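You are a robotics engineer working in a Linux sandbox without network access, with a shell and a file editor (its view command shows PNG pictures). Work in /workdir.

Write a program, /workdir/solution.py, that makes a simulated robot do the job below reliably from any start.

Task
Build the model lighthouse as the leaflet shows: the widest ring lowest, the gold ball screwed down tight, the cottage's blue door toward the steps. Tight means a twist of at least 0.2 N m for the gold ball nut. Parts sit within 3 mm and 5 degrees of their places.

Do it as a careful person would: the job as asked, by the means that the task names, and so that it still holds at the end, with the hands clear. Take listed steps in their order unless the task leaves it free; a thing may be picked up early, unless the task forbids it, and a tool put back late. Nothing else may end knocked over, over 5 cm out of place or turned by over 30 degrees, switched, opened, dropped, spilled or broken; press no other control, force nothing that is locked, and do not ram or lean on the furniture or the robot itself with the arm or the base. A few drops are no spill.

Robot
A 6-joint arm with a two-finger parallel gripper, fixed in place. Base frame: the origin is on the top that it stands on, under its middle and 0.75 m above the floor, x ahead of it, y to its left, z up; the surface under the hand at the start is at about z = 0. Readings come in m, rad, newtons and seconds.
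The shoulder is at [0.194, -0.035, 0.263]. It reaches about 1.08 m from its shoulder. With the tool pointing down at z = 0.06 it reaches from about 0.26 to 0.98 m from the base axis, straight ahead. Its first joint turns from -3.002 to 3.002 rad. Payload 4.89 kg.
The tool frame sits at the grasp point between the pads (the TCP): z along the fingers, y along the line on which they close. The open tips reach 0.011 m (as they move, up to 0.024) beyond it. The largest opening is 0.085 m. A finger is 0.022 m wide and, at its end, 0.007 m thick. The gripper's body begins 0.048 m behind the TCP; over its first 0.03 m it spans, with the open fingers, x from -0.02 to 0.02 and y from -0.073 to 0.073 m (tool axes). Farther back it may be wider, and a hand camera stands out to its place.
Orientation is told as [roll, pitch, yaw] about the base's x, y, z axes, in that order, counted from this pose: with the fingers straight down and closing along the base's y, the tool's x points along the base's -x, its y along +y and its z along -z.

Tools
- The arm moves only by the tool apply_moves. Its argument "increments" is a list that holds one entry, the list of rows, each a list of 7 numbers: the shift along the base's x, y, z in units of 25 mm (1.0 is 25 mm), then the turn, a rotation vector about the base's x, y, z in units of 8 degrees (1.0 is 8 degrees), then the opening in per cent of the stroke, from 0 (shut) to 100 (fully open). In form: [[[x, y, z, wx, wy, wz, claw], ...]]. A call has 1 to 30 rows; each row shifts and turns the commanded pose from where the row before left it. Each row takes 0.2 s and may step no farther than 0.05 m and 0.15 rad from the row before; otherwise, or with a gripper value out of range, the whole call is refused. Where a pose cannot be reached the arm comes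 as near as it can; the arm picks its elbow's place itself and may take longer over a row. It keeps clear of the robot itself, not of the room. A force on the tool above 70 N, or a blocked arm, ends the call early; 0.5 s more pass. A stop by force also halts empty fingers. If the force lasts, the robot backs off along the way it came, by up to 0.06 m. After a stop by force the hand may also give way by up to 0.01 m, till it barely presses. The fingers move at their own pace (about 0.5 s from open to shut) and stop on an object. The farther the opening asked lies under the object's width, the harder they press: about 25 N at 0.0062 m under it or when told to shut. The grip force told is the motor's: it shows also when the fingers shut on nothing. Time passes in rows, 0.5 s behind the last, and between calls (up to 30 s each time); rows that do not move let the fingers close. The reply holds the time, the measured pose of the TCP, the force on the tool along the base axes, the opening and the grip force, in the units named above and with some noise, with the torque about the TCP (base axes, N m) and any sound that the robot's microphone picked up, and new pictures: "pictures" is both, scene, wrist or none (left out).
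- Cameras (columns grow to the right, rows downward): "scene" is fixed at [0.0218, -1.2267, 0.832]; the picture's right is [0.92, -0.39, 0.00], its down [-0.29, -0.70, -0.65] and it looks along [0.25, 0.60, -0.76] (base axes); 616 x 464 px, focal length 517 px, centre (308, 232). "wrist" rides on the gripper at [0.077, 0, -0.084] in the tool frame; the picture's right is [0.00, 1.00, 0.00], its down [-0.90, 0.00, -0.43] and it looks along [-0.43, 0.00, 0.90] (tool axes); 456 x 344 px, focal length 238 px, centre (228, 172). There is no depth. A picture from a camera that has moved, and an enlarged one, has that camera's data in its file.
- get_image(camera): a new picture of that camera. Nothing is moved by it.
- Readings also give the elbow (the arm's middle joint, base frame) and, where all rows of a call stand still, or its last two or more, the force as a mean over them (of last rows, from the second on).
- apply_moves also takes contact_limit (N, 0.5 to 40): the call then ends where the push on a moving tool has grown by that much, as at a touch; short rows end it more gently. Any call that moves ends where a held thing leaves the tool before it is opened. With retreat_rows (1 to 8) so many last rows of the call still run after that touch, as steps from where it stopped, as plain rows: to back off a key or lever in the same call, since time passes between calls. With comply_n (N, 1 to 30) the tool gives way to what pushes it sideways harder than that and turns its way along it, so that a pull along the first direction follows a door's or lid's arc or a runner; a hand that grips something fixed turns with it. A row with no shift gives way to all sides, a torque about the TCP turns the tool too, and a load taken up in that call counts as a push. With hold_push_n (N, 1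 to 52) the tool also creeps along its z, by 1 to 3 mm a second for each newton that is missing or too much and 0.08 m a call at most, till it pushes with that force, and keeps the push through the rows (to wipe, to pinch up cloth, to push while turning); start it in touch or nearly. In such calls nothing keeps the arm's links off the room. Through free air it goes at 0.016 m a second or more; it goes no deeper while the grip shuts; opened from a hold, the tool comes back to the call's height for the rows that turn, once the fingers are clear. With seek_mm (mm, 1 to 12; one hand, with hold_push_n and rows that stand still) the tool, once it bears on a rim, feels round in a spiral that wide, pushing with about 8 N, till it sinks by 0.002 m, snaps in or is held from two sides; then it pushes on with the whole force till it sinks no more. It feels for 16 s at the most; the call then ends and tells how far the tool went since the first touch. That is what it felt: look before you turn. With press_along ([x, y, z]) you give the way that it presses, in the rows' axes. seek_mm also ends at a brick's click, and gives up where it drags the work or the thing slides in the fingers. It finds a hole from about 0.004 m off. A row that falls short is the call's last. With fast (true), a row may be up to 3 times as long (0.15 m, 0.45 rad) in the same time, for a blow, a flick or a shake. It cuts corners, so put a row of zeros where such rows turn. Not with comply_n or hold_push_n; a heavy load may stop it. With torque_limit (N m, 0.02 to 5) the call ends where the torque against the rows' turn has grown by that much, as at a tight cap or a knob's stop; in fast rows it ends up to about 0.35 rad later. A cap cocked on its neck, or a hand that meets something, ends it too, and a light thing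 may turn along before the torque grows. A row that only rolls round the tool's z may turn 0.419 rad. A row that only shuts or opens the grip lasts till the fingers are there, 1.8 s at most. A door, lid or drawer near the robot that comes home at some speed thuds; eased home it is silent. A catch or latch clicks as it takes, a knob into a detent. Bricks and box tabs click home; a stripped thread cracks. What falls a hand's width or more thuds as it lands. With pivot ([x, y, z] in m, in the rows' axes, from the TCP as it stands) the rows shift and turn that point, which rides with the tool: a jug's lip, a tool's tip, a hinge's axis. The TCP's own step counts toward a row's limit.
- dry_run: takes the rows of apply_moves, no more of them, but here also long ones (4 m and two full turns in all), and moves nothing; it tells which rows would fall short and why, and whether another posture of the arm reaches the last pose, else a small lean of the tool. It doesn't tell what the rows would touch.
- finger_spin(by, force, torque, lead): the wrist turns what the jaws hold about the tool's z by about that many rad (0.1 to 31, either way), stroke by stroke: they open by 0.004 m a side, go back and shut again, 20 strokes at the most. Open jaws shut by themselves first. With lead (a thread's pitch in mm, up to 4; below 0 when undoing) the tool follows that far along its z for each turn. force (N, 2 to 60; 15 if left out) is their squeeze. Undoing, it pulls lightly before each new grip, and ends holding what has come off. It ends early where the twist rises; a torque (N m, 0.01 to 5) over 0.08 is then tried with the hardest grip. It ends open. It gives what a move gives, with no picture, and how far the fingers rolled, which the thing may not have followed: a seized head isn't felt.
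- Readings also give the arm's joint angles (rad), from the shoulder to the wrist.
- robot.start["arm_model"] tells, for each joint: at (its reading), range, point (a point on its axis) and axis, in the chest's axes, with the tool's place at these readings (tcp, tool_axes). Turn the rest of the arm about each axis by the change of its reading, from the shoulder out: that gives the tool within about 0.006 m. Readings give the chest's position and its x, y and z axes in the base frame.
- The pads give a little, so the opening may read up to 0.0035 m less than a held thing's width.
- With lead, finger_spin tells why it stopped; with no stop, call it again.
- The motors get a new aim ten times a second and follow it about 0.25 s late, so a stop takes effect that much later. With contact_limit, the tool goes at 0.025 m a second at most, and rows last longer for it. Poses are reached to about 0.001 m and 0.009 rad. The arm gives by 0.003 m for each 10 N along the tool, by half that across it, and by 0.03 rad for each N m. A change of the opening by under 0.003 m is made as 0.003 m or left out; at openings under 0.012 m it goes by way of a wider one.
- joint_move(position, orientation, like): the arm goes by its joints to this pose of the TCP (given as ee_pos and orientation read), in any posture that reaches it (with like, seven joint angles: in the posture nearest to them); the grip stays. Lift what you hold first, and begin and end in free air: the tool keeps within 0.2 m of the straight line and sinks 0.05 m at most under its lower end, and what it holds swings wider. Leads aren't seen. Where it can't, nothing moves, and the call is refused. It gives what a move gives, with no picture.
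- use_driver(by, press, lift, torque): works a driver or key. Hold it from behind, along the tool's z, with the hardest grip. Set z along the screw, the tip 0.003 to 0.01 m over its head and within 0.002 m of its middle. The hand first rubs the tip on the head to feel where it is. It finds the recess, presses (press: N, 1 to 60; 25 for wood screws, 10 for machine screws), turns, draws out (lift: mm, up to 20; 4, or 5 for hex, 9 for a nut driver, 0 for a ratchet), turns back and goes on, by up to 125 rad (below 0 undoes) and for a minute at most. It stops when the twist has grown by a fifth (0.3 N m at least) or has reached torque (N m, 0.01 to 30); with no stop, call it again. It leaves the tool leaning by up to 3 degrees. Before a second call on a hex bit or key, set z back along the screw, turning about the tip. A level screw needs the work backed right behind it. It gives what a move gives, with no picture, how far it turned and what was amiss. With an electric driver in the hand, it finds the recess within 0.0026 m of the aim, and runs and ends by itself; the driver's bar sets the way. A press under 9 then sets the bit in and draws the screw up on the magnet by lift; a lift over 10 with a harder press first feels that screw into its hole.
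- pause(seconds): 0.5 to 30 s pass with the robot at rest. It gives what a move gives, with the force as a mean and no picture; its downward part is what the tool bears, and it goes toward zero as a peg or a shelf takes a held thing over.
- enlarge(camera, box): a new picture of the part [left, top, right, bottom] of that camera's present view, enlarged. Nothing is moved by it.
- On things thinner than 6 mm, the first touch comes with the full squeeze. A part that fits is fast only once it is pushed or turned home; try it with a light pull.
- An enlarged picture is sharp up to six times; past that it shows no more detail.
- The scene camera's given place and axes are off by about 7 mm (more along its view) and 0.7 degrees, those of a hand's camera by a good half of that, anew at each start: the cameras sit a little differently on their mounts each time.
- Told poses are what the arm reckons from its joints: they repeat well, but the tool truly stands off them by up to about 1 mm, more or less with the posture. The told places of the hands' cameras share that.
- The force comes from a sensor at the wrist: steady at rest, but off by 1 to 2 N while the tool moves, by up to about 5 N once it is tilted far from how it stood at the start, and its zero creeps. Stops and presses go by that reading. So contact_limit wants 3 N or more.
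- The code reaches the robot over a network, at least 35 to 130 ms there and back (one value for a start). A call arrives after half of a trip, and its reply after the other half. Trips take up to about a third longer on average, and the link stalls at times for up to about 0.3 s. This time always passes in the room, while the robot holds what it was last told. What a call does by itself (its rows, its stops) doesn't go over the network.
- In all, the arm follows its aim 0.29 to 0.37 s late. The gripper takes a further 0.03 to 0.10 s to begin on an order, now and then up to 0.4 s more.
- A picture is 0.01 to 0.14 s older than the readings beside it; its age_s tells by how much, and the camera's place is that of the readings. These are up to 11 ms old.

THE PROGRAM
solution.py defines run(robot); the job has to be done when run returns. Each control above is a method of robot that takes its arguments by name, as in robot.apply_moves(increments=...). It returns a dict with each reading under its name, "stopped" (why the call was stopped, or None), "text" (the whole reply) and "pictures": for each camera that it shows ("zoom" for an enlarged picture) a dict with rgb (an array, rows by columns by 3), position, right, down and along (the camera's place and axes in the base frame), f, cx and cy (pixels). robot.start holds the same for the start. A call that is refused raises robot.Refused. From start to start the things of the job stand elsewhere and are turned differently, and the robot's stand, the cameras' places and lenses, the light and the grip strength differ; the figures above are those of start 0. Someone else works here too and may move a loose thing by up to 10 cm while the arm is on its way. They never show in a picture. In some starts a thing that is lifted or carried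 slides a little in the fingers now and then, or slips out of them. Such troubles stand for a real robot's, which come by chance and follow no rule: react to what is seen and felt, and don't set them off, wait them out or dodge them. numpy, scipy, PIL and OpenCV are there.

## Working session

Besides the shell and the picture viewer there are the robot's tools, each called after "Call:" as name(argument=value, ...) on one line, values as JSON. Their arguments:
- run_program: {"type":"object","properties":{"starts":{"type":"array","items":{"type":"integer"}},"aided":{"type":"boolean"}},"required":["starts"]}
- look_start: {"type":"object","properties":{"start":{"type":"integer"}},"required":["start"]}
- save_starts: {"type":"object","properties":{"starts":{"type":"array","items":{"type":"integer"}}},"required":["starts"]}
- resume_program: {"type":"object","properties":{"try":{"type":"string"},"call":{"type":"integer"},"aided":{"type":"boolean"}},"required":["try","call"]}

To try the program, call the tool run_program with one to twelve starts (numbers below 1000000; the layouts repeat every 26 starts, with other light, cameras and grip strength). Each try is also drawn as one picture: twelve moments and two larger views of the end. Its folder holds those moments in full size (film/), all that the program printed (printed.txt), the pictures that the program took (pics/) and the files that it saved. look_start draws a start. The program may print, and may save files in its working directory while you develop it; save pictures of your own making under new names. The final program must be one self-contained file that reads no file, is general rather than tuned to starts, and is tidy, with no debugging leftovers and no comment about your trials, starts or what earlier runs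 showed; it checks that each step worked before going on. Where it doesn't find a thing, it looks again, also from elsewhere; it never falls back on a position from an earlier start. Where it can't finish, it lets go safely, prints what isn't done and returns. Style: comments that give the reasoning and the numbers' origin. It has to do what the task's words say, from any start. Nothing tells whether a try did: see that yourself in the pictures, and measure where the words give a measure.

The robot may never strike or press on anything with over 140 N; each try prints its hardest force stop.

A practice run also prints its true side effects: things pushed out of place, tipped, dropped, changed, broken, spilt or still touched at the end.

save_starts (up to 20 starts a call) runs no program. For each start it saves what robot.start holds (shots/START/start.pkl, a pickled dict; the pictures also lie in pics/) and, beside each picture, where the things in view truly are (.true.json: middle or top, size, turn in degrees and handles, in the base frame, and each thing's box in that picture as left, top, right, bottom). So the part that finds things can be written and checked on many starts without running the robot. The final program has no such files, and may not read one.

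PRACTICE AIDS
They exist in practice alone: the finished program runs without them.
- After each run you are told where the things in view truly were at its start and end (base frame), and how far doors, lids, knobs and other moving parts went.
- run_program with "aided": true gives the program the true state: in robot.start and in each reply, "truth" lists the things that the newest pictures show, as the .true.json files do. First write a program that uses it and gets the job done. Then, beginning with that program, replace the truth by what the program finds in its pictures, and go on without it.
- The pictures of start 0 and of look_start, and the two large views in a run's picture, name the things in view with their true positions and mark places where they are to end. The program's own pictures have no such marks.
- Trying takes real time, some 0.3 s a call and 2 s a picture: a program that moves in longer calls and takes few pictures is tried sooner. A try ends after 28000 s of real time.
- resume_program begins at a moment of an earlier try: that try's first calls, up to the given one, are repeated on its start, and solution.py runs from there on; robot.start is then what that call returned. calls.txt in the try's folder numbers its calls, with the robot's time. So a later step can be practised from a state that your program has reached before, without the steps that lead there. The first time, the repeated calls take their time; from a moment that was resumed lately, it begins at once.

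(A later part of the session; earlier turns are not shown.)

```bash
cd /workdir && ls && wc -l src/*.py && cat mk.sh sub.py
```

```text
ba.py
ba2.py
ba3.py
ba4.py
ba5.py
ba6.py
ba7.py
ba8.py
ba9.py
bl.py
e1.py
e2.py
e3.py
e4.py
load.py
lv.py
m1.py
m2.py
m3.py
m4.py
m5.py
m6.py
m7.py
m8.py
meas.py
mk.sh
mont.py
old
p1.py
p2.py
pics
runs
shots
slim.py
solution.py
src
src_bak1
src_bak2
src_bak3
src_bak4
start0
sub.py
t1.py
t10.py
t2.py
t3.py
t4.py
t5.py
t6.py
t7.py
t8.py
t9.py
tab.py
u1.py
u10.py
u11.py
u12.py
u13.py
u14.py
u15.py
u16.py
u2.py
u3.py
u4.py
u5.py
u6.py
u7.py
u8.py
u9.py
ut.py
v
w1.py
w2.py
w3.py
w4.py
w5.py
w6.py
w7.py
w8.py
w9.py
w9b.py
    99 src/a_geom.py
   211 src/b_shape.py
   252 src/c_models.py
   208 src/d_view.py
   176 src/e_arm.py
   159 src/f_world.py
   127 src/g_plan.py
   165 src/h_search.py
   101 src/h_sweep.py
   107 src/h_tell.py
   104 src/i_eyes.py
   245 src/j_scout.py
   350 src/k_job.py
    14 src/x_note.py
    50 src/y_dev.py
    24 src/y_hook.py
    36 src/z_aid.py
    25 src/z_exp.py
    41 src/z_t.py
  2494 total
#!/bin/bash
cd /workdir; cat src/[a-w]_*.py $(for f in "$@"; do echo src/$f.py; done) > solution.py; python3 -c "import solution" && wc -l solution.py
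def sub(f,a,b):
    s=open('/workdir/src/'+f).read(); assert s.count(a)==1,(f,a,s.count(a)); open('/workdir/src/'+f,'w').write(s.replace(a,b))
```

```bash
cd /workdir && cat src/k_job.py
```

```text
# ----------------------------------------------------------------------------
# The job
# ----------------------------------------------------------------------------

class Hold:
    """Follows a gripped part by the hand's camera, as it may slide in the fingers.

    One picture tells depth only to a millimetre or two. So the first one is tied to the pose
    at which the part lay, and from then on only the change counts."""

    def __init__(self, eyes, kind, inside):
        self.eyes, self.world, self.kind = eyes, eyes.world, kind
        self.world.held, self.width = (kind, inside), eyes.arm.opening
        self.seen = inside      # its pose as the camera makes it out
        # How far it is expected to turn. From the hand the ball looks much the same however it is turned.
        self.turning = (0.01 if kind is NUT else 3) * DEG
        self.seen, self.score, _ = self.see([shifted(inside, far * EX) for far in (-2.5 * MM, 2.5 * MM)])
        change = middle_of(kind, self.seen) - middle_of(kind, inside)
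        depth = unit(middle_of(kind, inside) - CAMERA_AT)
        note("  first", self.score, mm(change), "depth", mm(change @ depth), np.round(step_between(inside, self.seen)[3:] / DEG, 1))
        if self.score > kind.sure:
            turned = self.seen if gap(self.seen, inside)[1] > 3 * DEG else inside
            middle = middle_of(kind, inside) + change - (change @ depth) * depth
            self.world.held = (kind, shifted(turned, middle - middle_of(kind, turned)))

    @property
    def inside(self):
        """The part's pose in the tool's frame."""
        return self.world.held[1]

    def see(self, others, enough=1.0):
        """The pose (tool's frame) that best explains a new picture, its score, and that of no change.

        The `others` are poses to start from as well, unless no change scores `enough`."""
        kind, tool = self.kind, self.eyes.arm.tool
        view = self.eyes.zoom(middle_of(kind, tool @ self.seen), 2 * kind.shape.radius + 0.025, [kind])
        spread = np.array([3 * MM] * 3 + [self.turning] * 3)
        found = unchanged = fit(kind.shape, tool @ self.seen, [view], 0.4 * MM, spread / 100)
        for start in [self.seen] + others if unchanged.score < enough else []:
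            other = fit(kind.shape, tool @ start, [view], 2 * MM, spread)
            if other.score > found.score + 0.02:
                found = other
        return inverse(tool) @ found.pose, found.score, unchanged.score

    def slid(self):
        """Whether the part has slid since the last look. If so, its new pose goes on record."""
        # A slide goes down or out along the fingers, and may turn the part about the grip.
        down = -self.eyes.arm.tool[2, :3]
        starts = [shifted(self.seen, far * MM * way) for far in (3, 6, 10) for way in (down, UP)]
        starts += [turned_about(start, middle_of(self.kind, self.seen), times * self.turning * EY)
                   for times in (-3.3, 3.3) for start in (self.seen, starts[0])]
        seen, score, unchanged = self.see(starts, 0.85 * self.score)
        now = seen @ inverse(self.seen) @ self.inside
        change = middle_of(self.kind, now) - middle_of(self.kind, self.inside)
        depth = unit(middle_of(self.kind, self.inside) - CAMERA_AT)
        across = np.linalg.norm(np.cross(change, depth))
        turned = angle(now[:3, 2], self.inside[:3, 2])
        note("  hold", unchanged, score, mm(change), "across", mm(across), "turned", turned / DEG, "opening", mm(self.eyes.arm.opening))
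        # As the background changes a fit wanders a little, but only a true slide makes it far better.
        if score < unchanged + 0.15 or (across < 0.7 * MM and turned < 2 * DEG):
            return False
        self.seen, self.world.held = seen, (self.kind, now)
        return True


class Job:
    THREAD = 8.3 * MM   # the nut's thread takes this far above its seat
    PITCH = 1.25        # mm, that of M8
    TIGHT = 0.35        # N m: the 0.2 asked for, and room for the wrist's reading

    def __init__(self, robot):
        self.robot = robot
        self.arm, self.world = Arm(robot), World()
        self.eyes = Eyes(self.arm, self.world)
        self.scout = Scout(self.eyes)
        self.hold = self.taken_at = None
        self.tight = False

    def unwind(self):
        """The arm may begin close to the post on its stand; turn it away from that, and rise."""
        joints = joints_for(self.arm.tool)
        joints[0] = max(joints[0], JOINT_LOW[0] + 0.02)
        self.arm.follow(joint_path(self.arm.aim, skeleton(joints)[0]))
        self.eyes.travel(self.world.raised(self.arm.aim, 0.42))

    def take(self, kind, grip, stance, skew, inspected, views):
        arm, world = self.arm, self.world
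        planned = world.loose[kind]
        spot = middle_of(kind, planned)
        rise = LIFT + entry_of(kind) * world.over_seat(kind, spot)
        arm.open_to(stance.opening)
        self.eyes.travel(shifted(stance.tool, rise * UP))
        # A last look: it may have been moved meanwhile, and the arm errs a little differently here.
        view = self.eyes.zoom(spot, 2 * kind.shape.radius + 0.03, [kind])
        alone = best_fit(fit(kind.shape, planned, [view], reach, np.array([MM] * 3 + [0.5 * DEG] * 3))
                         for reach in (1.5 * MM, 4 * MM))
        where = fit(kind.shape, planned, views + [view], MM, np.array([MM] * 3 + [0.1 * DEG] * 3)).latest
        note("  before", alone.score, alone.seen, mm(middle_of(kind, where) - spot), gap(where, planned)[1] / DEG)
        if alone.score < 0.45 * inspected.score and alone.seen > 0.3:
            del world.loose[kind]
            raise Mishap("it has been moved")
        tool = shifted(stance.tool, middle_of(kind, where) - spot)
        arm.line(shifted(tool, LIFT * UP), rest=0)
        met = arm.touch_down(tool, 6) and arm.tool[2, 3] > tool[2, 3] + 1.5 * MM
        if met or not arm.grip(grip.width, 1.5 * MM + 0.04 * abs(skew)):
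            note("  failed", met, mm(arm.tool[:3, 3] - tool[:3, 3]), arm.opening)
            arm.open_to(stance.opening)
            arm.line(shifted(tool, rise * UP))
            world.failed.append(tool)
            raise Mishap("the fingers met something on their way down" if met else "the fingers missed it")
        note("  shut", mm(arm.opening), mm(grip.width), arm.reply["grip_force"], arm.reply["ft_force"], mm(arm.tool[:3, 3] - tool[:3, 3]))
        if arm.opening < grip.width + 1.5 * MM:         # flat between the pads
            where = turned_about(where, middle_of(kind, where), skew * UP)
        inside = inverse(arm.tool) @ where
        inside[1, 3] -= middle_of(kind, inside)[1]      # the fingers centre it
        del world.loose[kind]
        self.hold, self.taken_at = Hold(self.eyes, kind, inside), stance
        arm.line(shifted(arm.aim, rise * UP))
        self.hold.slid()

    def stance_for(self, goals, rise):
        """The best stance that brings the part, as it is held, to one of these poses."""
        tools = goals @ inverse(self.hold.inside)
        return best_stance(self.world, tools, self.hold.width, rise, self.world.hulls(), GRAZING, leaving=True)

    def let_go(self, opening):
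        if self.world.held:
            kind, inside = self.world.held
            self.scout.last_seen[kind], self.world.held = middle_of(kind, self.arm.tool @ inside), None
        self.arm.open_to(opening)
        self.arm.line(shifted(self.arm.aim, -BACK_OFF * self.arm.aim[:3, 2]))

    def lower(self, goal):
        """Lower the held part until it rests at that pose, feeling round wherever it catches."""
        arm, hold, leeway = self.arm, self.hold, leeway_of(self.hold.kind)

        def left():
            return (arm.tool @ hold.inside)[2, 3] - goal[2, 3]

        # Feeling round draws the light rock along, so it is not done twice for a mere 2 mm.
        near = leeway
        for width in (3, 4, 6, None):
            touched = arm.touch_down(shifted(arm.aim, -(left() + 5 * MM) * UP), 5)
            if near < left() < sliding_from(hold.kind):
                # Only friction holds it up here, and feeling round would shake the rock by its rod.
                note("  rubs left", mm(left()), arm.reply["ft_force"])
                touched = arm.touch_down(shifted(arm.aim, -(left() + 5 * MM) * UP), 12)
            note("  down", touched, "left", mm(left()), mm(arm.tool[:2, 3] - self.where_to[:2, 3]), arm.reply["ft_force"], mm(arm.opening))
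            if left() < near or (hold.slid() and left() < near):
                return touched
            if width:
                before, caught_at = left(), arm.aim
                stopped = arm.feel_down(width)
                note("  seek", (stopped or "")[18:90], "left", mm(left()), mm(arm.tool[:2, 3] - self.where_to[:2, 3]), arm.reply["ft_force"], mm(arm.opening))
                near = 1.4 * leeway
                if left() > max(before - 1.5 * MM, near):       # no hole there: back to the middle, or it strays
                    arm.line(shifted(arm.aim, 2 * MM * UP), rest=0)
                    arm.line(shifted(caught_at, 2 * MM * UP))
        return False

    def fit_on(self, kind):
        """Put the held part on its seat, and let go."""
        arm, world, hold = self.arm, self.world, self.hold
        entry = entry_of(kind)
        by_its_ends = kind is NUT and hold.width < NUT.height + 0.7 * MM
        if hold.score < 0.8 * kind.sure or by_its_ends:
            raise Mishap("it does not lie in the fingers as expected")
        stance = self.stance_for(world.seat(kind) @ kind.alike, entry + OVERHEAD)
        if stance.tool is None:
            raise Mishap("it cannot be fitted as it is held")
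        spin = inverse(world.seat(kind)) @ stance.tool @ hold.inside
        if not self.scout.sight(kind, stance.tool[:3, :3]):
            self.scout.find_rock_again()
            raise Mishap("the rock was not where it had been")
        seat = world.seat(kind) @ spin
        self.eyes.travel(shifted(seat @ inverse(hold.inside), (entry + OVERHEAD) * UP))
        hold.slid()
        for _ in range(3):
            self.where_to = seat @ inverse(hold.inside)
            arm.touch_down(shifted(seat @ inverse(hold.inside), (entry + 7 * MM) * UP), 5)
            if not hold.slid():
                break
        if not self.lower(shifted(seat, self.THREAD * (kind is NUT) * UP)):
            arm.line(shifted(arm.aim, (seat[2, 3] + entry + OVERHEAD - (arm.tool @ hold.inside)[2, 3]) * UP), 0.04)
            raise Mishap("it did not go down onto its seat")
        drawn = middle_of(kind, arm.tool @ hold.inside) - middle_of(kind, seat)
        world.rock = shifted(world.rock, drawn * [1, 1, 0])
        if kind is NUT:
            self.screw_down()
        self.let_go(stance.opening)

    def screw_down(self):
        """Turn the nut until it is tight. That takes seven turns, and a call gives about two and a half."""
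        for _ in range(4):
            stopped = self.arm.spin(by=31, force=20, torque=self.TIGHT, lead=self.PITCH)
            note("  spin", mm(self.arm.tool[:3, 3] - self.where_to[:3, 3]), self.arm.reply["text"].split("\n")[-2:], self.arm.reply["time"])
            if stopped:
                break
        self.tight = "torque asked" in str(stopped)

    def screw_on(self):
        """Go back to the nut that stands on the rod. It may be on its thread, so it must not be lifted."""
        world, grip = self.world, NUT.fitting_grips[0]
        height = middle_of(NUT, world.loose[NUT])[2] - middle_of(NUT, world.seat(NUT))[2]
        tools = shifted(world.seat(NUT), height * UP) @ NUT.alike @ grip.tool
        stance = best_stance(world, tools, grip.width, LIFT, world.hulls(without=[NUT]), GRAZING, leaving=True)
        if stance.tool is None:
            raise Mishap("the hand cannot get over the rod")
        self.arm.open_to(stance.opening)
        self.eyes.travel(shifted(stance.tool, LIFT * UP))
        del world.loose[NUT]
        self.where_to = stance.tool
        if not self.arm.touch_down(stance.tool, 5):
            self.screw_down()
        self.let_go(stance.opening)

    def ways_to_lie(self, kind, where):
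        """Yields sets of poses on bare spots: upright if it can be, else on its side, else as it is."""
        tilt = tilt_of(kind, where)
        rests = sorted(kind.rests[1:], key=lambda rest: abs(angle(rest, -UP) - min(tilt, 90 * DEG)))
        spots = free_spots(self.world, kind, where[:3, 3])
        for rest in [kind.rests[0]] + rests[:2 * (tilt > 40 * DEG)]:
            for spot in spots:
                yield resting_poses(kind, rest, spot)

    def set_down(self, choices):
        """Put the held part down in the first of these ways that the grip allows, or else where it was."""
        stances = (self.stance_for(goals, LIFT) for goals in choices)
        stance = next((stance for stance in stances if stance.tool is not None), self.taken_at)
        goal = stance.tool @ self.hold.inside
        self.eyes.travel(shifted(stance.tool, LIFT * UP))
        self.hold.slid()
        tool = goal @ inverse(self.hold.inside)
        self.arm.touch_down(shifted(tool, -5 * MM * UP), 4)
        note("  set down", mm(self.arm.tool[:3, 3] - tool[:3, 3]), self.arm.reply["ft_force"])
        # A part that has rolled in the fingers unseen may reach lower than it seems to, by 0.6 of its radius.
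        if self.arm.tool[2, 3] > tool[2, 3] + 0.6 * self.hold.kind.shape.radius and stance is not self.taken_at:
            self.arm.line(shifted(tool, LIFT * UP))
            self.world.failed.append(tool)
            raise Mishap("something is in the way of setting it down")
        self.world.loose[self.hold.kind] = goal
        self.let_go(stance.opening)

    def choose_move(self, kind):
        """Returns (grip, stance, skew, poses to set it down in). The last is None if it can go straight to its seat."""
        world, where = self.world, self.world.loose[kind]
        staged = list(self.ways_to_lie(kind, where))
        # Taken as it lies on its side, a part would face the camera with its flank, which tells its place poorly.
        upright = tilt_of(kind, where) < (20 if kind is NUT else 40) * DEG
        for skew, needed in itertools.product(np.array([0, 12, -12, 24, -24]) * DEG, (ROOMY, GRAZING)):
            for goals in [None] * (upright and not skew) + staged:
                if goals is None:
                    plan = plan_move(world, kind, world.seat(kind) @ kind.alike, entry_of(kind) + OVERHEAD,
                                     kind.fitting_grips, needed, skew)
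                else:
                    plan = plan_move(world, kind, goals, LIFT, kind.grips, needed, skew)
                if plan:
                    note("plan" if goals is None else "restage %s" % mm(goals[0][:3, 3]), kind, mm(needed), skew / DEG, describe(plan))
                    return *plan, skew, goals
        world.failed.clear()
        raise Mishap("no grip can reach it")

    def fetch(self, kind):
        """Pick the part up. If no grip suits both ends of its way, it is first set down more handily."""
        for _ in range(4):
            inspected, views = self.scout.inspect(kind)
            grip, stance, skew, goals = self.choose_move(kind)
            self.take(kind, grip, stance, skew, inspected, views)
            if goals is None:
                return
            self.set_down([goals])
        raise Mishap("it could not be set down handily")

    def empty_hand(self):
        if self.arm.holding:
            self.set_down(self.ways_to_lie(self.hold.kind, self.arm.tool @ self.hold.inside))
        elif self.world.held:       # it has slipped out
            self.let_go(self.hold.width + 5 * MM)

    def is_home(self, kind):
        """Looks at its seat, if the part has left the fingers there: one that slips may well fall into place."""
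        world, spot = self.world, self.scout.last_seen.get(kind)
        if kind in world.loose or spot is None or not world.over_seat(kind, spot) or not self.scout.sits(kind):
            return False
        if kind is NUT and not self.tight:
            world.loose[NUT] = world.seat(NUT)
        return kind not in world.loose

    def add(self, kind):
        """Bring one part to its seat, beginning anew after each mishap."""
        world, searches = self.world, 0
        for _ in range(9):
            try:
                self.empty_hand()
                if self.is_home(kind):
                    return
                if kind is NUT and kind in world.loose and world.over_seat(kind, middle_of(kind, world.loose[kind])):
                    self.screw_on()
                else:
                    self.fetch(kind)
                    self.fit_on(kind)
            except (Mishap, self.robot.Refused) as mishap:
                note("MISHAP call", self.robot.n, mishap)
                print(f"Trouble with the {kind}: {mishap}.")
                searches += isinstance(mishap, Lost)
                if searches == 2:
                    break
        raise Mishap(f"the {kind} could not be fitted")

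    def check_cottage(self):
        """The rod keeps the tower's parts, but a jolt can throw the cottage or its roof off the rock."""
        world, self.arm.heard_thud = self.world, False
        for kind in (COTTAGE_ROOF, COTTAGE):        # if the roof sits, so does the cottage under it
            if kind in world.built:
                world.built.remove(kind)
                if self.scout.sits(kind):
                    world.built.append(kind)
                    return
                print(f"The {kind} has left its place.")

    def build(self):
        arm, world = self.arm, self.world
        self.unwind()
        self.scout.survey()
        self.scout.search(PARTS)
        for _ in range(len(PARTS) + 4):     # enough to put the cottage and its roof back twice
            kind = world.missing[0]
            self.add(kind)
            world.built.append(kind)
            world.failed.clear()
            if arm.heard_thud or not world.missing:
                self.check_cottage()
            if not world.missing:
                return
        raise Mishap("the cottage does not stay on its plinth")


def run(robot):
    job = Job(robot)
    try:
        job.build()
        print("The lighthouse is built.")
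    except (Mishap, robot.Refused) as mishap:
        print(f"Stopped: {mishap}. Not fitted:", ", ".join(map(str, job.world.missing)) or "none")
        with contextlib.suppress(Mishap, robot.Refused):
            job.empty_hand()
    with contextlib.suppress(Mishap, robot.Refused):
        job.eyes.travel(job.world.raised(job.arm.aim, 0.33))
```

```bash
cd /workdir && cat src/a_geom.py src/b_shape.py src/c_models.py
```

```text
import contextlib
import functools
import itertools

import cv2
import numpy as np
from scipy.spatial import ConvexHull
from scipy.spatial.transform import Rotation

MM = 1e-3
DEG = np.pi / 180
EX, EY, UP = np.eye(3)


# ----------------------------------------------------------------------------
# Poses (4 x 4 matrices)
# ----------------------------------------------------------------------------

def unit(v):
    v = np.asarray(v, float)
    return v / np.maximum(np.linalg.norm(v, axis=-1, keepdims=True), 1e-12)


def turn(rotvec):
    return Rotation.from_rotvec(rotvec).as_matrix()


def rotvec_of(rot):
    return Rotation.from_matrix(rot).as_rotvec()


def pose(rot=None, at=(0, 0, 0)):
    out = np.eye(4)
    if rot is not None:
        out[:3, :3] = rot
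    out[:3, 3] = at
    return out


def inverse(p):
    return pose(p[:3, :3].T, -p[:3, :3].T @ p[:3, 3])


def apply(p, points):
    return np.asarray(points, float) @ p[:3, :3].T + p[:3, 3]


def shifted(p, by):
    return pose(p[:3, :3], p[:3, 3] + by)


def nudged(p, step):
    """The pose shifted by step[:3] and turned by step[3:] about its own origin."""
    return pose(turn(step[3:]) @ p[:3, :3], p[:3, 3] + step[:3])


def turned_about(p, pivot, rotvec):
    rot = turn(rotvec)
    return pose(rot, pivot - rot @ pivot) @ p


def step_between(a, b):
    return np.r_[b[:3, 3] - a[:3, 3], rotvec_of(b[:3, :3] @ a[:3, :3].T)]


def swing(a, b):
    """The smallest rotation that takes direction a to direction b."""
    axis = np.cross(a, b)
    if np.linalg.norm(axis) < 1e-9:
        axis = np.cross(a, EX if abs(a[0]) < 0.9 else EY)
    return turn(unit(axis) * angle(a, b))


def angle(a, b):
    return float(np.arccos(np.clip(unit(a) @ unit(b), -1, 1)))


def heading(v):
    return float(np.arctan2(v[1], v[0]))


def level(azimuth):
    return np.array([np.cos(azimuth), np.sin(azimuth), 0.0])


def wrap(a):
    return (a + np.pi) % (2 * np.pi) - np.pi


def gap(a, b):
    """Distance and angle between two poses."""
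    return np.linalg.norm(step_between(a, b).reshape(2, 3), axis=1)


def line_points(a, b, step):
    """Points along a line, evenly spread, none at its ends."""
    a, b = np.asarray(a, float), np.asarray(b, float)
    n = max(1, int(round(np.linalg.norm(b - a) / step)))
    return a + (np.arange(n)[:, None] + 0.5) / n * (b - a)


# ----------------------------------------------------------------------------
# Shapes. Each can tell which points lie inside it, which edges a camera would
# see on it, and gives points on its skin for clearance checks.
# ----------------------------------------------------------------------------

class Lathe:
    """A solid of revolution about z. The profile is (radius, height) in mm,
    anticlockwise. Corners blunter than `crease` show only as an outline.
    A corner in a straight run is a painted line. Without `floor` its lower
    end is a mere cut, with no edge."""

    def __init__(self, profile, crease=28 * DEG, step=2.0 * MM, floor=True):
        self.profile = np.array(profile, float) * MM
        self.step, self.floor = step, floor
        ahead = np.roll(self.profile, -1, 0) - self.profile
        self.normal = unit(np.c_[ahead[:, 1], -ahead[:, 0]])
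        bend = (self.normal * np.roll(self.normal, 1, 0)).sum(1)
        self.sharp = (bend < np.cos(crease)) | (bend > 0.99999)
        self.low = self.profile.min(0) * [0, 1] - [0, MM]
        self.cell = 0.1 * MM
        size = np.ceil((self.profile.max(0) + MM - self.low) / self.cell).astype(int)
        self.solid = np.zeros(size[::-1], np.uint8)
        cv2.fillPoly(self.solid, [np.round((self.profile - self.low) / self.cell).astype(np.int32)], 1)
        # Shrunk a little, so that an edge does not hide itself.
        self.solid = cv2.erode(self.solid, np.ones((5, 5), np.uint8))

    def inside(self, points):
        col = np.minimum(np.hypot(points[..., 0], points[..., 1]) / self.cell, self.solid.shape[1] - 1)
        row = np.clip((points[..., 2] - self.low[1]) / self.cell, 0, self.solid.shape[0] - 1)
        return self.solid[row.astype(int), col.astype(int)] > 0

    def edges(self, eye):
        points, tangents = [], []
        rho, toward = max(np.hypot(eye[0], eye[1]), 1e-9), heading(eye)
        for k, (r, z) in enumerate(self.profile):
            if r > 0 and (self.floor or z > self.profile[0, 1]):
                count = max(20, int(2 * np.pi * r / self.step))
                phi = (np.arange(count) + 0.5) * 2 * np.pi / count
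                facing = [n[0] * (rho * np.cos(phi - toward) - r) + n[1] * (eye[2] - z) > 0
                          for n in (self.normal[k - 1], self.normal[k])]
                if self.sharp[k]:
                    phi = phi[facing[0] | facing[1]]
                else:
                    phi = phi[facing[0] != facing[1]]
                points.append(np.c_[r * np.cos(phi), r * np.sin(phi), np.full(len(phi), z)])
                tangents.append(np.c_[-np.sin(phi), np.cos(phi), np.zeros(len(phi))])
            # The two lines at which the view grazes the cone up to the next corner.
            nr, nz = self.normal[k]
            if nr > 0.05:
                graze = (r - nz * (eye[2] - z) / nr) / rho
                if abs(graze) < 1:
                    r1, z1 = self.profile[(k + 1) % len(self.profile)]
                    for side in (-1, 1):
                        out = level(toward + side * np.arccos(graze))
                        a, b = r * out + z * UP, r1 * out + z1 * UP
                        points.append(line_points(a, b, self.step))
                        tangents.append(np.tile(unit(b - a), (len(points[-1]), 1)))
        return np.vstack(points), np.vstack(tangents)

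    def skin(self, step):
        out = []
        for a, b in zip(self.profile, np.roll(self.profile, -1, 0)):
            for r, z in np.vstack([a, line_points(a, b, step)[:int(np.linalg.norm(b - a) > step) * 99]]):
                phi = np.linspace(0, 2 * np.pi, max(1, int(2 * np.pi * r / step)), endpoint=False)
                out.append(np.c_[r * np.cos(phi), r * np.sin(phi), np.full(len(phi), z)])
        return np.vstack(out)


class Block:
    """A convex solid given by its corners (mm). `shown` picks the edges to look for."""

    def __init__(self, corners, step=2.0 * MM, shown=None):
        self.corners = np.array(corners, float) * MM
        hull = ConvexHull(self.corners)
        self.faces = hull.simplices
        self.planes = np.unique(np.round(hull.equations, 6), axis=0)
        points, tangents, sides = [np.zeros((0, 3))], [np.zeros((0, 3))], [np.zeros((0, 2, 4))]
        for i, j in itertools.combinations(range(len(self.faces)), 2):
            shared = np.intersect1d(self.faces[i], self.faces[j])
            if len(shared) == 2 and hull.equations[i, :3] @ hull.equations[j, :3] < 0.97:
                a, b = self.corners[shared]
                if shown is None or shown(a / MM, b / MM):
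                    points.append(line_points(a, b, step))
                    tangents.append(np.tile(unit(b - a), (len(points[-1]), 1)))
                    sides.append(np.tile(hull.equations[[i, j]], (len(points[-1]), 1, 1)))
        self.points, self.tangents, self.sides = map(np.concatenate, (points, tangents, sides))

    def inside(self, points):
        return (points @ self.planes[:, :3].T + self.planes[:, 3] < -0.2 * MM).all(-1)

    def edges(self, eye):
        seen = (self.sides @ np.append(eye, 1) > 0).any(1)
        return self.points[seen], self.tangents[seen]

    def hull(self):
        return Hull.around(self.corners, self.planes[:, :3])

    def skin(self, step):
        out = [self.corners]
        for a, b, c in self.corners[self.faces]:
            n = int(max(np.linalg.norm(b - a), np.linalg.norm(c - a), np.linalg.norm(c - b)) / step) + 1
            i, j = np.nonzero(np.add.outer(np.arange(n + 1), np.arange(n + 1)) <= n)
            out.append(a + np.outer(i / n, b - a) + np.outer(j / n, c - a))
        return np.vstack(out)


class Lines:
    """Edges without a body (mm). With `facing` they show from that side only."""

    def __init__(self, lines, step=2.0 * MM, facing=None):
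        lines = np.array(lines, float) * MM
        runs = [line_points(a, b, step) for a, b in lines]
        self.points = np.vstack(runs)
        self.tangents = np.vstack([np.tile(unit(b - a), (len(run), 1)) for (a, b), run in zip(lines, runs)])
        self.facing = facing

    def inside(self, points):
        return np.zeros(points.shape[:-1], bool)

    def edges(self, eye):
        if self.facing is None:
            return self.points, self.tangents
        seen = unit(eye - self.points) @ self.facing > 0.15
        return self.points[seen], self.tangents[seen]

    def skin(self, step):
        return np.zeros((0, 3))


class Shape:
    """Several solids as one thing."""

    def __init__(self, *solids, grain=3 * MM):
        self.solids = solids
        self.round = all(isinstance(solid, Lathe) for solid in solids)
        points = np.vstack([s.skin(grain) for s in solids])
        self.skin = points[np.unique(np.round(points / grain * 1.3), axis=0, return_index=True)[1]]
        self.outer = points[ConvexHull(points).vertices]
        self.hull = Hull.around(self.outer)
        self.middle = (points.min(0) + points.max(0)) / 2
        self.radius = float(np.linalg.norm(points - self.middle, axis=1).max())

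    def hides(self, points, eye, steps=44):
        """Which of the points this thing hides from the eye (all in its own frame)."""
        ray = unit(eye - points)
        offset = points - self.middle
        mid = -(offset * ray).sum(1)
        half = np.sqrt(np.maximum(mid ** 2 - (offset ** 2).sum(1) + self.radius ** 2, 0))
        near = np.maximum(mid - half, 0)
        far = np.minimum(mid + half, np.linalg.norm(eye - points, axis=1))
        hidden = far > near
        if hidden.any():
            # Steps are short near the point, where thin walls matter most.
            share = np.linspace(0.04, 1, steps) ** 1.5
            along = near[hidden, None] + (far - near)[hidden, None] * share
            probes = points[hidden, None] + along[..., None] * ray[hidden, None]
            hidden[hidden] = np.any([s.inside(probes).any(1) for s in self.solids], axis=0)
        return hidden

    def edges(self, eye, most=None):
        points, tangents = map(np.vstack, zip(*[s.edges(eye) for s in self.solids]))
        if most and len(points) > most:
            some = np.linspace(0, len(points) - 1, most).astype(int)
            points, tangents = points[some], tangents[some]
        seen = ~self.hides(points, eye)
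        return points[seen], tangents[seen]


class Hull:
    """A convex stand-in for a thing, for clearances and for what it hides."""

    # 16 directions round the axis at three heights, and the poles: within 2 % on a cylinder.
    SIDES = np.array([np.cos(e) * level(a) + np.sin(e) * UP for a in np.arange(16) * np.pi / 8
                      for e in (-np.pi / 4, 0, np.pi / 4)] + [UP, -UP])

    def __init__(self, normals, limits, middle, radius):
        self.normals, self.limits, self.middle, self.radius = normals, limits, middle, radius

    @classmethod
    def around(cls, points, sides=SIDES):
        middle = (points.min(0) + points.max(0)) / 2
        return cls(sides, (points @ sides.T).max(0), middle, np.linalg.norm(points - middle, axis=1).max())

    def at(self, where):
        normals = self.normals @ where[:3, :3].T
        return Hull(normals, self.limits + normals @ where[:3, 3], apply(where, self.middle), self.radius)

    def grown(self, by):
        return Hull(self.normals, self.limits + by, self.middle, self.radius + by)

    def distance(self, points):
        return (points @ self.normals.T - self.limits).max(-1)

    def cuts(self, points, eye):
        """Which sight lines from these points to the eye pass through it."""
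        room = self.limits - points @ self.normals.T
        rate = (eye - points) @ self.normals.T
        share = room / np.where(np.abs(rate) < 1e-12, 1e-12, rate)
        enters = np.where(rate < 0, share, 0).max(1)
        leaves = np.where(rate >= 0, share, 1).min(1)
        return np.maximum(enters, 0) < np.minimum(leaves, 1)


def box(x, y, z):
    return list(itertools.product(x, y, z))


def loop(points):
    return [(a, b) for a, b in zip(points, list(points[1:]) + [points[0]])]


# ----------------------------------------------------------------------------
# The hand and the kit. Sizes are in mm, measured from close pictures; a part's
# origin is the middle of its underside.
# ----------------------------------------------------------------------------

STROKE = 0.085
CAMERA_AT = np.array([0.077, 0.0, -0.084])
CAMERA_AXES = np.array([[0, 1, 0], unit([-0.90, 0, -0.43]), unit([-0.43, 0, 0.90])]).T
DOWNWARD = np.diag([-1.0, 1.0, -1.0])       # the tool's axes at orientation [0, 0, 0]
PAD_HALF_WIDTH, PAD_LENGTH = 11 * MM, 37.5 * MM


def fingertip(opening):
    """How far the tips reach beyond the TCP: they swing on 57 mm links, 11.5 mm out when open."""
    return np.sqrt(0.057 ** 2 - (opening / 2 - 5.2 * MM) ** 2) - 31.6 * MM


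def pointing(azimuth, lean=0.0):
    """The tool's axes with its camera looking toward `azimuth`. Leaning lowers the camera."""
    return turn(azimuth * UP) @ turn(-lean * EY) @ DOWNWARD


class Hand:
    """The gripper and its camera at one opening, in the tool's frame."""

    def __init__(self, opening):
        y, tip = opening / 2 / MM, fingertip(opening) / MM
        fingers, body = [], []
        for s in (-1, 1):
            pad = (s * y, s * (y + 6.5))
            fingers += [box((-11, 11), pad, (tip - 37.5, tip - 2.5)) + box((-8.5, 8.5), pad, (tip,)),
                        box((-7.5, 7.5), (s * y, s * (y + 13)), (tip - 40, tip - 6))]
            body += [box((-19.5, 19.5), (s * (y + 3), s * (y + 19)), (tip - 37,))
                     + box((-13.5, 13.5), (s * (y + 31),), (tip - 45, tip - 57))
                     + box((-19.5, 19.5), (s * 12, s * 68), (-72, -90))]
        body += [box((-20, 20), (-22, 22), (-48,)) + box((-30, 30), (-41, 41), (-82, -98)),
                 [r * level(a) + z * UP for a in np.arange(12) * np.pi / 6 for r, z in ((39, -92), (46, -200))],
                 box((-54, -31), (-17, 17), (-119, -81)),
                 [(x, s, z) for s in (-13, 13) for x, z in ((69, -90), (87, -81), (97, -104), (76, -114))],
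                 [(x, s, z) for s in (-7, 7) for x, z in ((35, -112), (70, -98), (76, -112), (37, -126))]]
        blocks = [Block(corners) for corners in fingers + body]
        self.hulls = [block.hull() for block in blocks]
        # Points 5 mm apart cannot straddle the 8 mm rod. The body keeps 3 mm more room than the fingers.
        skins = [block.skin(5 * MM) for block in blocks]
        points = np.vstack(skins)
        spare = np.repeat([0] * len(fingers) + [3 * MM] * len(body), [len(skin) for skin in skins])
        keep = np.unique(np.round(points / (5 * MM)), axis=0, return_index=True)[1]
        keep = keep[np.min([hull.distance(points[keep]) for hull in self.hulls], axis=0) > -MM]
        corners = np.vstack([block.corners for block in blocks])
        corner_spare = np.repeat([0] * len(fingers) + [3 * MM] * len(body), [len(b.corners) for b in blocks])
        self.fine = np.c_[np.vstack([points[keep], corners]), np.r_[spare[keep], corner_spare]]
        # For a quick first sifting: the corners, and the middle plane that the rod would cross.
        middle = keep[(np.abs(points[keep, 1]) < 2.5 * MM) & (points[keep, 2] > -0.125)]
        self.rough = np.c_[np.vstack([points[middle], corners]), np.r_[spare[middle], corner_spare]]


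@functools.lru_cache(None)
def _hand(millimetres):
    return Hand(millimetres * MM)


def hand(opening):
    return _hand(int(round(min(opening, STROKE) / MM)))


HAND_CORNERS = np.array([(*p, 1) for p in hand(STROKE).rough[ConvexHull(hand(STROKE).rough[:, :3]).vertices, :3]])


class Grip:
    """Where the tool stands in a part's frame, the part's width there, and how poor the hold is."""

    def __init__(self, tool, width, flaw):
        self.tool, self.width, self.flaw = tool, width, flaw


def side_grips(width, band, azimuths=(0,), leans=(0, 15, 25, 35, 42, 50, 65, 90, 115, 135), aslant=0.5):
    """Grips across a part, whose sides can be held between the two heights of `band` (mm).

    The pads meet the part along an upright line; the more of it they cover (up to 14 mm), and
    the nearer it runs to their middle, the firmer the hold. `aslant` is the flaw of a radian of lean."""
    low, high = np.array(band) * MM
    line = np.linspace(low, high, 40)
    wanted = min(14 * MM, high - low)
    tip, grips = fingertip(width * MM), []
    for lean in np.unique(np.r_[leans, np.negative(leans)]) * DEG:
        rot = pointing(0, lean)
        for across, height in itertools.product((0, -5 * MM, 5 * MM), np.arange(low - 6 * MM, high + 4 * MM, 2 * MM)):
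            tool = pose(rot, height * UP - rot @ [across, 0, tip - 9 * MM * np.sin(lean) ** 2])
            x, _, z = apply(inverse(tool), line[:, None] * UP).T
            covered = (high - low) * np.mean((np.abs(x) < PAD_HALF_WIDTH - MM) & (z < tip - 0.5 * MM))
            if covered > 0.5 * wanted:
                flaw = 3 * max(1 - covered / wanted, 0) + 60 * abs(across) + aslant * abs(lean)
                grips += [Grip(pose(turn(a * DEG * UP)) @ tool, width * MM, flaw) for a in azimuths]
    return grips


def chimney_grips(roof):
    """Grips by the chimney, with the tips 1 mm clear of the roof. They keep the arm higher than any other."""
    tips = np.vstack([hand(opening).fine[:, :3] for opening in (8 * MM, 20 * MM)])
    return [Grip(grip.tool, grip.width, grip.flaw + 1) for grip in side_grips(8, (23, 33), (0, 90), (0, 15, 20, 25, 35))
            if roof.hull().distance(apply(grip.tool, tips)).min() > MM]


def end_grips(height):
    """The grip by both ends, which only serves to move a lying part out of a corner."""
    rot = np.c_[EY, UP, EX]
    return [Grip(pose(rot, height * MM / 2 * UP - (fingertip(height * MM) - 6 * MM) * EX), height * MM, 3.0)]


class Kind:
    """One piece of the kit.

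    seat: where it belongs in the rock's frame (mm). alike: turns that leave it as it was.
    rests: the directions (own frame) that can point down when it lies on the table, upright first.
    sure: the share of its edges that a true match shows at the least; less on dark, clear or shiny things.
    square: whether it has to be held straight from above while it is fitted."""

    def __init__(self, name, shape, colour, seat=(0, 0, 0), grips=(), alike=None, rests=(-UP,), sure=0.58,
                 square=False):
        self.name, self.shape, self.colour, self.sure = name, shape, colour, sure
        self.seat = pose(None, np.array(seat) * MM)
        self.grips = sorted(grips, key=lambda grip: grip.flaw)
        self.fitting_grips = [grip for grip in self.grips if not square or grip.tool[2, 2] < -0.999]
        self.alike = np.array(ALL_ROUND if alike is None else alike)
        self.round = len(self.alike) >= len(ALL_ROUND)
        self.rests = unit(rests)
        self.height = self.shape.outer[:, 2].max()

    def resting(self, rot, spot, floor=0.0):
        """The pose, turned so, with its middle over the spot and its lowest point on the floor."""
        at = np.r_[spot[:2], 0] - rot @ self.shape.middle
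        at[2] = floor - (self.shape.outer @ rot[2]).min()
        return pose(rot, at)

    def __str__(self):
        return self.name


def middle_of(kind, where):
    return apply(where, kind.shape.middle)


def tilt_of(kind, where):
    """How far the part is from standing upright."""
    return float(np.arccos(min((where @ kind.alike)[:, 2, 2].max(), 1)))


ALL_ROUND = [pose(turn(a * UP)) for a in np.arange(24) * 15 * DEG]
HALF_ROUND = ALL_ROUND[::12]
BORE = 4.5
ROCK_TOP, ROD_TOP, RING_HEIGHT = 24, 223, 26
DECK = ROCK_TOP + 5 * RING_HEIGHT           # where the gallery stands
PLINTH_AT = (95, -0.6)


def ring_kind(k, name, colour):
    """The tower tapers by 2.3 mm in radius from ring to ring."""
    foot, top = 30.05 - 2.3 * k, 27.45 - 2.3 * k
    shape = Shape(Lathe([(BORE, 0), (foot - 0.7, 0), (foot, 0.8), (top, RING_HEIGHT), (BORE, RING_HEIGHT)]))
    return Kind(name, shape, colour, (0, 0, ROCK_TOP + k * RING_HEIGHT), side_grips(2 * foot - 1, (2, 25)),
                rests=[-UP, (1, 0, 0.1), UP])


def cottage_shape():
    walls = [box((-26, 26), (15, 19), (0, 30)), box((-26, 26), (-19, -15), (0, 30)),
             box((22, 26), (-19, 19), (0, 30)), box((-26, -22), (-19, 19), (0, 30))]
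    edges = [side for x, y in ((26, 19), (22, 15)) for z in (0, 30)
             for side in loop([(x, y, z), (-x, y, z), (-x, -y, z), (x, -y, z)])]
    edges += [((x, y, 0), (x, y, 30)) for x in (-26, 26) for y in (-19, 19)]
    return Shape(*[Block(wall, shown=lambda a, b: False) for wall in walls], Lines(edges))


def either_way_up(height):
    return ALL_ROUND + [pose(turn(np.pi * EY), height * MM * UP) @ spin for spin in ALL_ROUND]


RINGS = [ring_kind(k, name + " ring", name.split()[1]) for k, name in enumerate(
    ["widest white", "wide red", "middle white", "narrow red", "narrowest white"])]
COTTAGE = Kind("cottage", cottage_shape(), "white", (*PLINTH_AT, ROCK_TOP),
               side_grips(38, (2, 29), (0, 180)) + side_grips(52, (2, 29), (90, 270)),
               ALL_ROUND[:1], [-UP, EY, -EY, EX, -EX, UP])
GABLED = Block(box((-29, 29), (-22, 22), (6, 11)) + box((-29, 29), (0,), (25,)))
COTTAGE_ROOF = Kind("cottage roof",
                    Shape(GABLED, Block(box((-4, 4), (-4, 4), (20, 33))), Block(box((-21, 21), (-14, 14), (0, 6.5)))),
                    "brick", (*PLINTH_AT, ROCK_TOP + 24),
                    side_grips(58, (7, 20), (90,)) + side_grips(44, (6, 11), leans=(0, 15, 25)) + chimney_grips(GABLED),
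                    HALF_ROUND, [-UP, EX, (0, 0.77, 0.63)], sure=0.5)
GALLERY = Kind("gallery",
               Shape(Lathe([(BORE, 0), (27.5, 0), (28.5, 1.2), (28.5, 4.1), (15.2, 4.1), (13.65, 8), (BORE, 8)]),
                     Lathe([(26.7, 13.8), (28.5, 13.8), (28.5, 15.2), (26.7, 15.2)])),
               "dark", (0, 0, DECK), side_grips(57, (2, 15), aslant=2), rests=[-UP, EX, UP], sure=0.38)
LENS = Kind("lens", Shape(Lathe([(BORE, 0), (9.4, 0), (10.2, 2), (10.2, 22), (9.4, 24), (BORE, 24)], step=1.2 * MM)),
            "yellow", (0, 0, DECK + 9), side_grips(20.4, (2, 23)) + end_grips(24),
            either_way_up(24), [-UP, EX], sure=0.5)
GLASS = Kind("lantern glass", Shape(Lathe([(16, 0), (18.9, 0), (18.9, 3), (18.9, 29), (18.9, 32), (16, 32)])),
             "glass", (0, 0, DECK + 5), side_grips(37.8, (2, 31)), either_way_up(32), [-UP, EX], sure=0.42)
# Held aslant by its low rim, the round roof would roll in the fingers as it meets the rod.
ROUND_ROOF = Kind("round roof", Shape(Lathe([(BORE, 0), (23.3, 0), (24, 0.8), (24, 7.8), (9.35, 21), (BORE, 21)])),
                  "red", (0, 0, DECK + 36.7), side_grips(48, (2, 7.5)), rests=[-UP, (0.67, 0, 0.74), UP], square=True)
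# The wrist can only screw the nut if it turns about the nut's axis.
NUT = Kind("gold ball nut",
           Shape(Lathe([(0, 20), (4, 12), (4, 0), (9, 0), (9, 2.7), (11.2, 3.5), (13, 7.9), (13, 14.5),
                        (11.3, 18.2), (7.7, 21.1), (0, 23)], crease=55 * DEG, step=1.2 * MM)),
           "gold", (0, 0, DECK + 57.7), side_grips(26, (7, 15.5)) + end_grips(23),
           rests=[(np.sin(a), 0, -np.cos(a)) for a in np.array([0, 60, 87, 116, 148]) * DEG],
           sure=0.45, square=True)

# The leaflet's steps 2 to 13; step 1 is the rock, which stands ready.
PARTS = [COTTAGE, COTTAGE_ROOF, *RINGS, GALLERY, LENS, GLASS, ROUND_ROOF, NUT]

# The rock's origin is under its rod, with x toward the plinth and the steps on the -y side.
ROCK_BODY = Block([(x, y, ROCK_TOP) for x, y in [
    (-52, 7.5), (-13, 46.3), (20, 49), (88, 42.8), (138.8, 12.5), (143.8, -11.3), (117.8, -53.8), (60.6, -78),
    (32.5, -80.6), (-32, -58.4), (-51, -14.4)]] + [(x, y, 0) for x, y in [
        (-66, 4), (-64, -17), (-41, -62), (34, -89), (100, -66), (131, -56), (154.5, -7), (147, 19), (92, 50),
        (24, 56.6), (-15, 53.5), (-27, 49)]], step=5 * MM)
PLINTH = Block([(PLINTH_AT[0] + x, PLINTH_AT[1] + y, z) for x, y, z in
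                box((-20.4, 20.4), (-13.4, 13.4), (31,)) + box((-21.6, 21.6), (-14.6, 14.6), (ROCK_TOP, 29.3))],
               step=1.5 * MM)
STEPS = Block(box((82.7, 106.7), (-80.4, -60), (23.7,)) + box((82.7, 106.7), (-93, -60), (0, 8)),
              shown=lambda a, b: False)
TOP_STEP = Lines(loop([(82.7, -70, 23.7), (82.7, -80.4, 23.7), (106.7, -80.4, 23.7), (106.7, -61, 23.7)])[:3])


def rod_from(height):
    """The rod above that height: M8, with a chamfered end 6 mm across."""
    return Lathe([(0, height), (4, height), (4, ROD_TOP - 2.7), (3.03, ROD_TOP), (0, ROD_TOP)],
                 crease=60 * DEG, step=1.5 * MM if height > DECK else 4 * MM, floor=False)


ROCK = Kind("rock", Shape(ROCK_BODY, PLINTH, STEPS, TOP_STEP, rod_from(ROCK_TOP), grain=6 * MM), "grey",
            alike=ALL_ROUND[:1])
ROCK_MARKS = Shape(PLINTH, TOP_STEP, rod_from(ROCK_TOP), grain=6 * MM)     # its crisp features
ROCK_BASE, PLINTH_ALONE = Shape(ROCK_BODY, grain=20 * MM), Shape(PLINTH)
ROD_END = Shape(rod_from(ROD_TOP - 25))
ROCK_HULLS = [ROCK_BODY.hull(), PLINTH.hull(), STEPS.hull(), Shape(rod_from(ROCK_TOP)).hull]

BOARD_TOP = 8 * MM
BOARD = Kind("board", Shape(Block(box((-130, 130), (-90, 90), (0, 8)), 6 * MM, lambda a, b: min(a[2], b[2]) > 7),
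                            grain=20 * MM), "board", alike=HALF_ROUND)


def beyond_board(board, points):
    return (np.abs(apply(inverse(board), points)) - BOARD.shape.outer.max(0))[:, :2].max(1)


# The leaflet's origin is the middle of its lower edge; it leans away along x.
LEAFLET_BODY = Block([(x, y, z) for y in (-210, 210) for x, z in ((0, 0), (0, 3), (191, 266), (195, 266), (195, 0))],
                     8 * MM, lambda a, b: all(p[0] < 192 and p[2] > 1 for p in (a, b)))
LEAFLET = Kind("leaflet", Shape(LEAFLET_BODY, grain=40 * MM), "print", alike=ALL_ROUND[:1])
```

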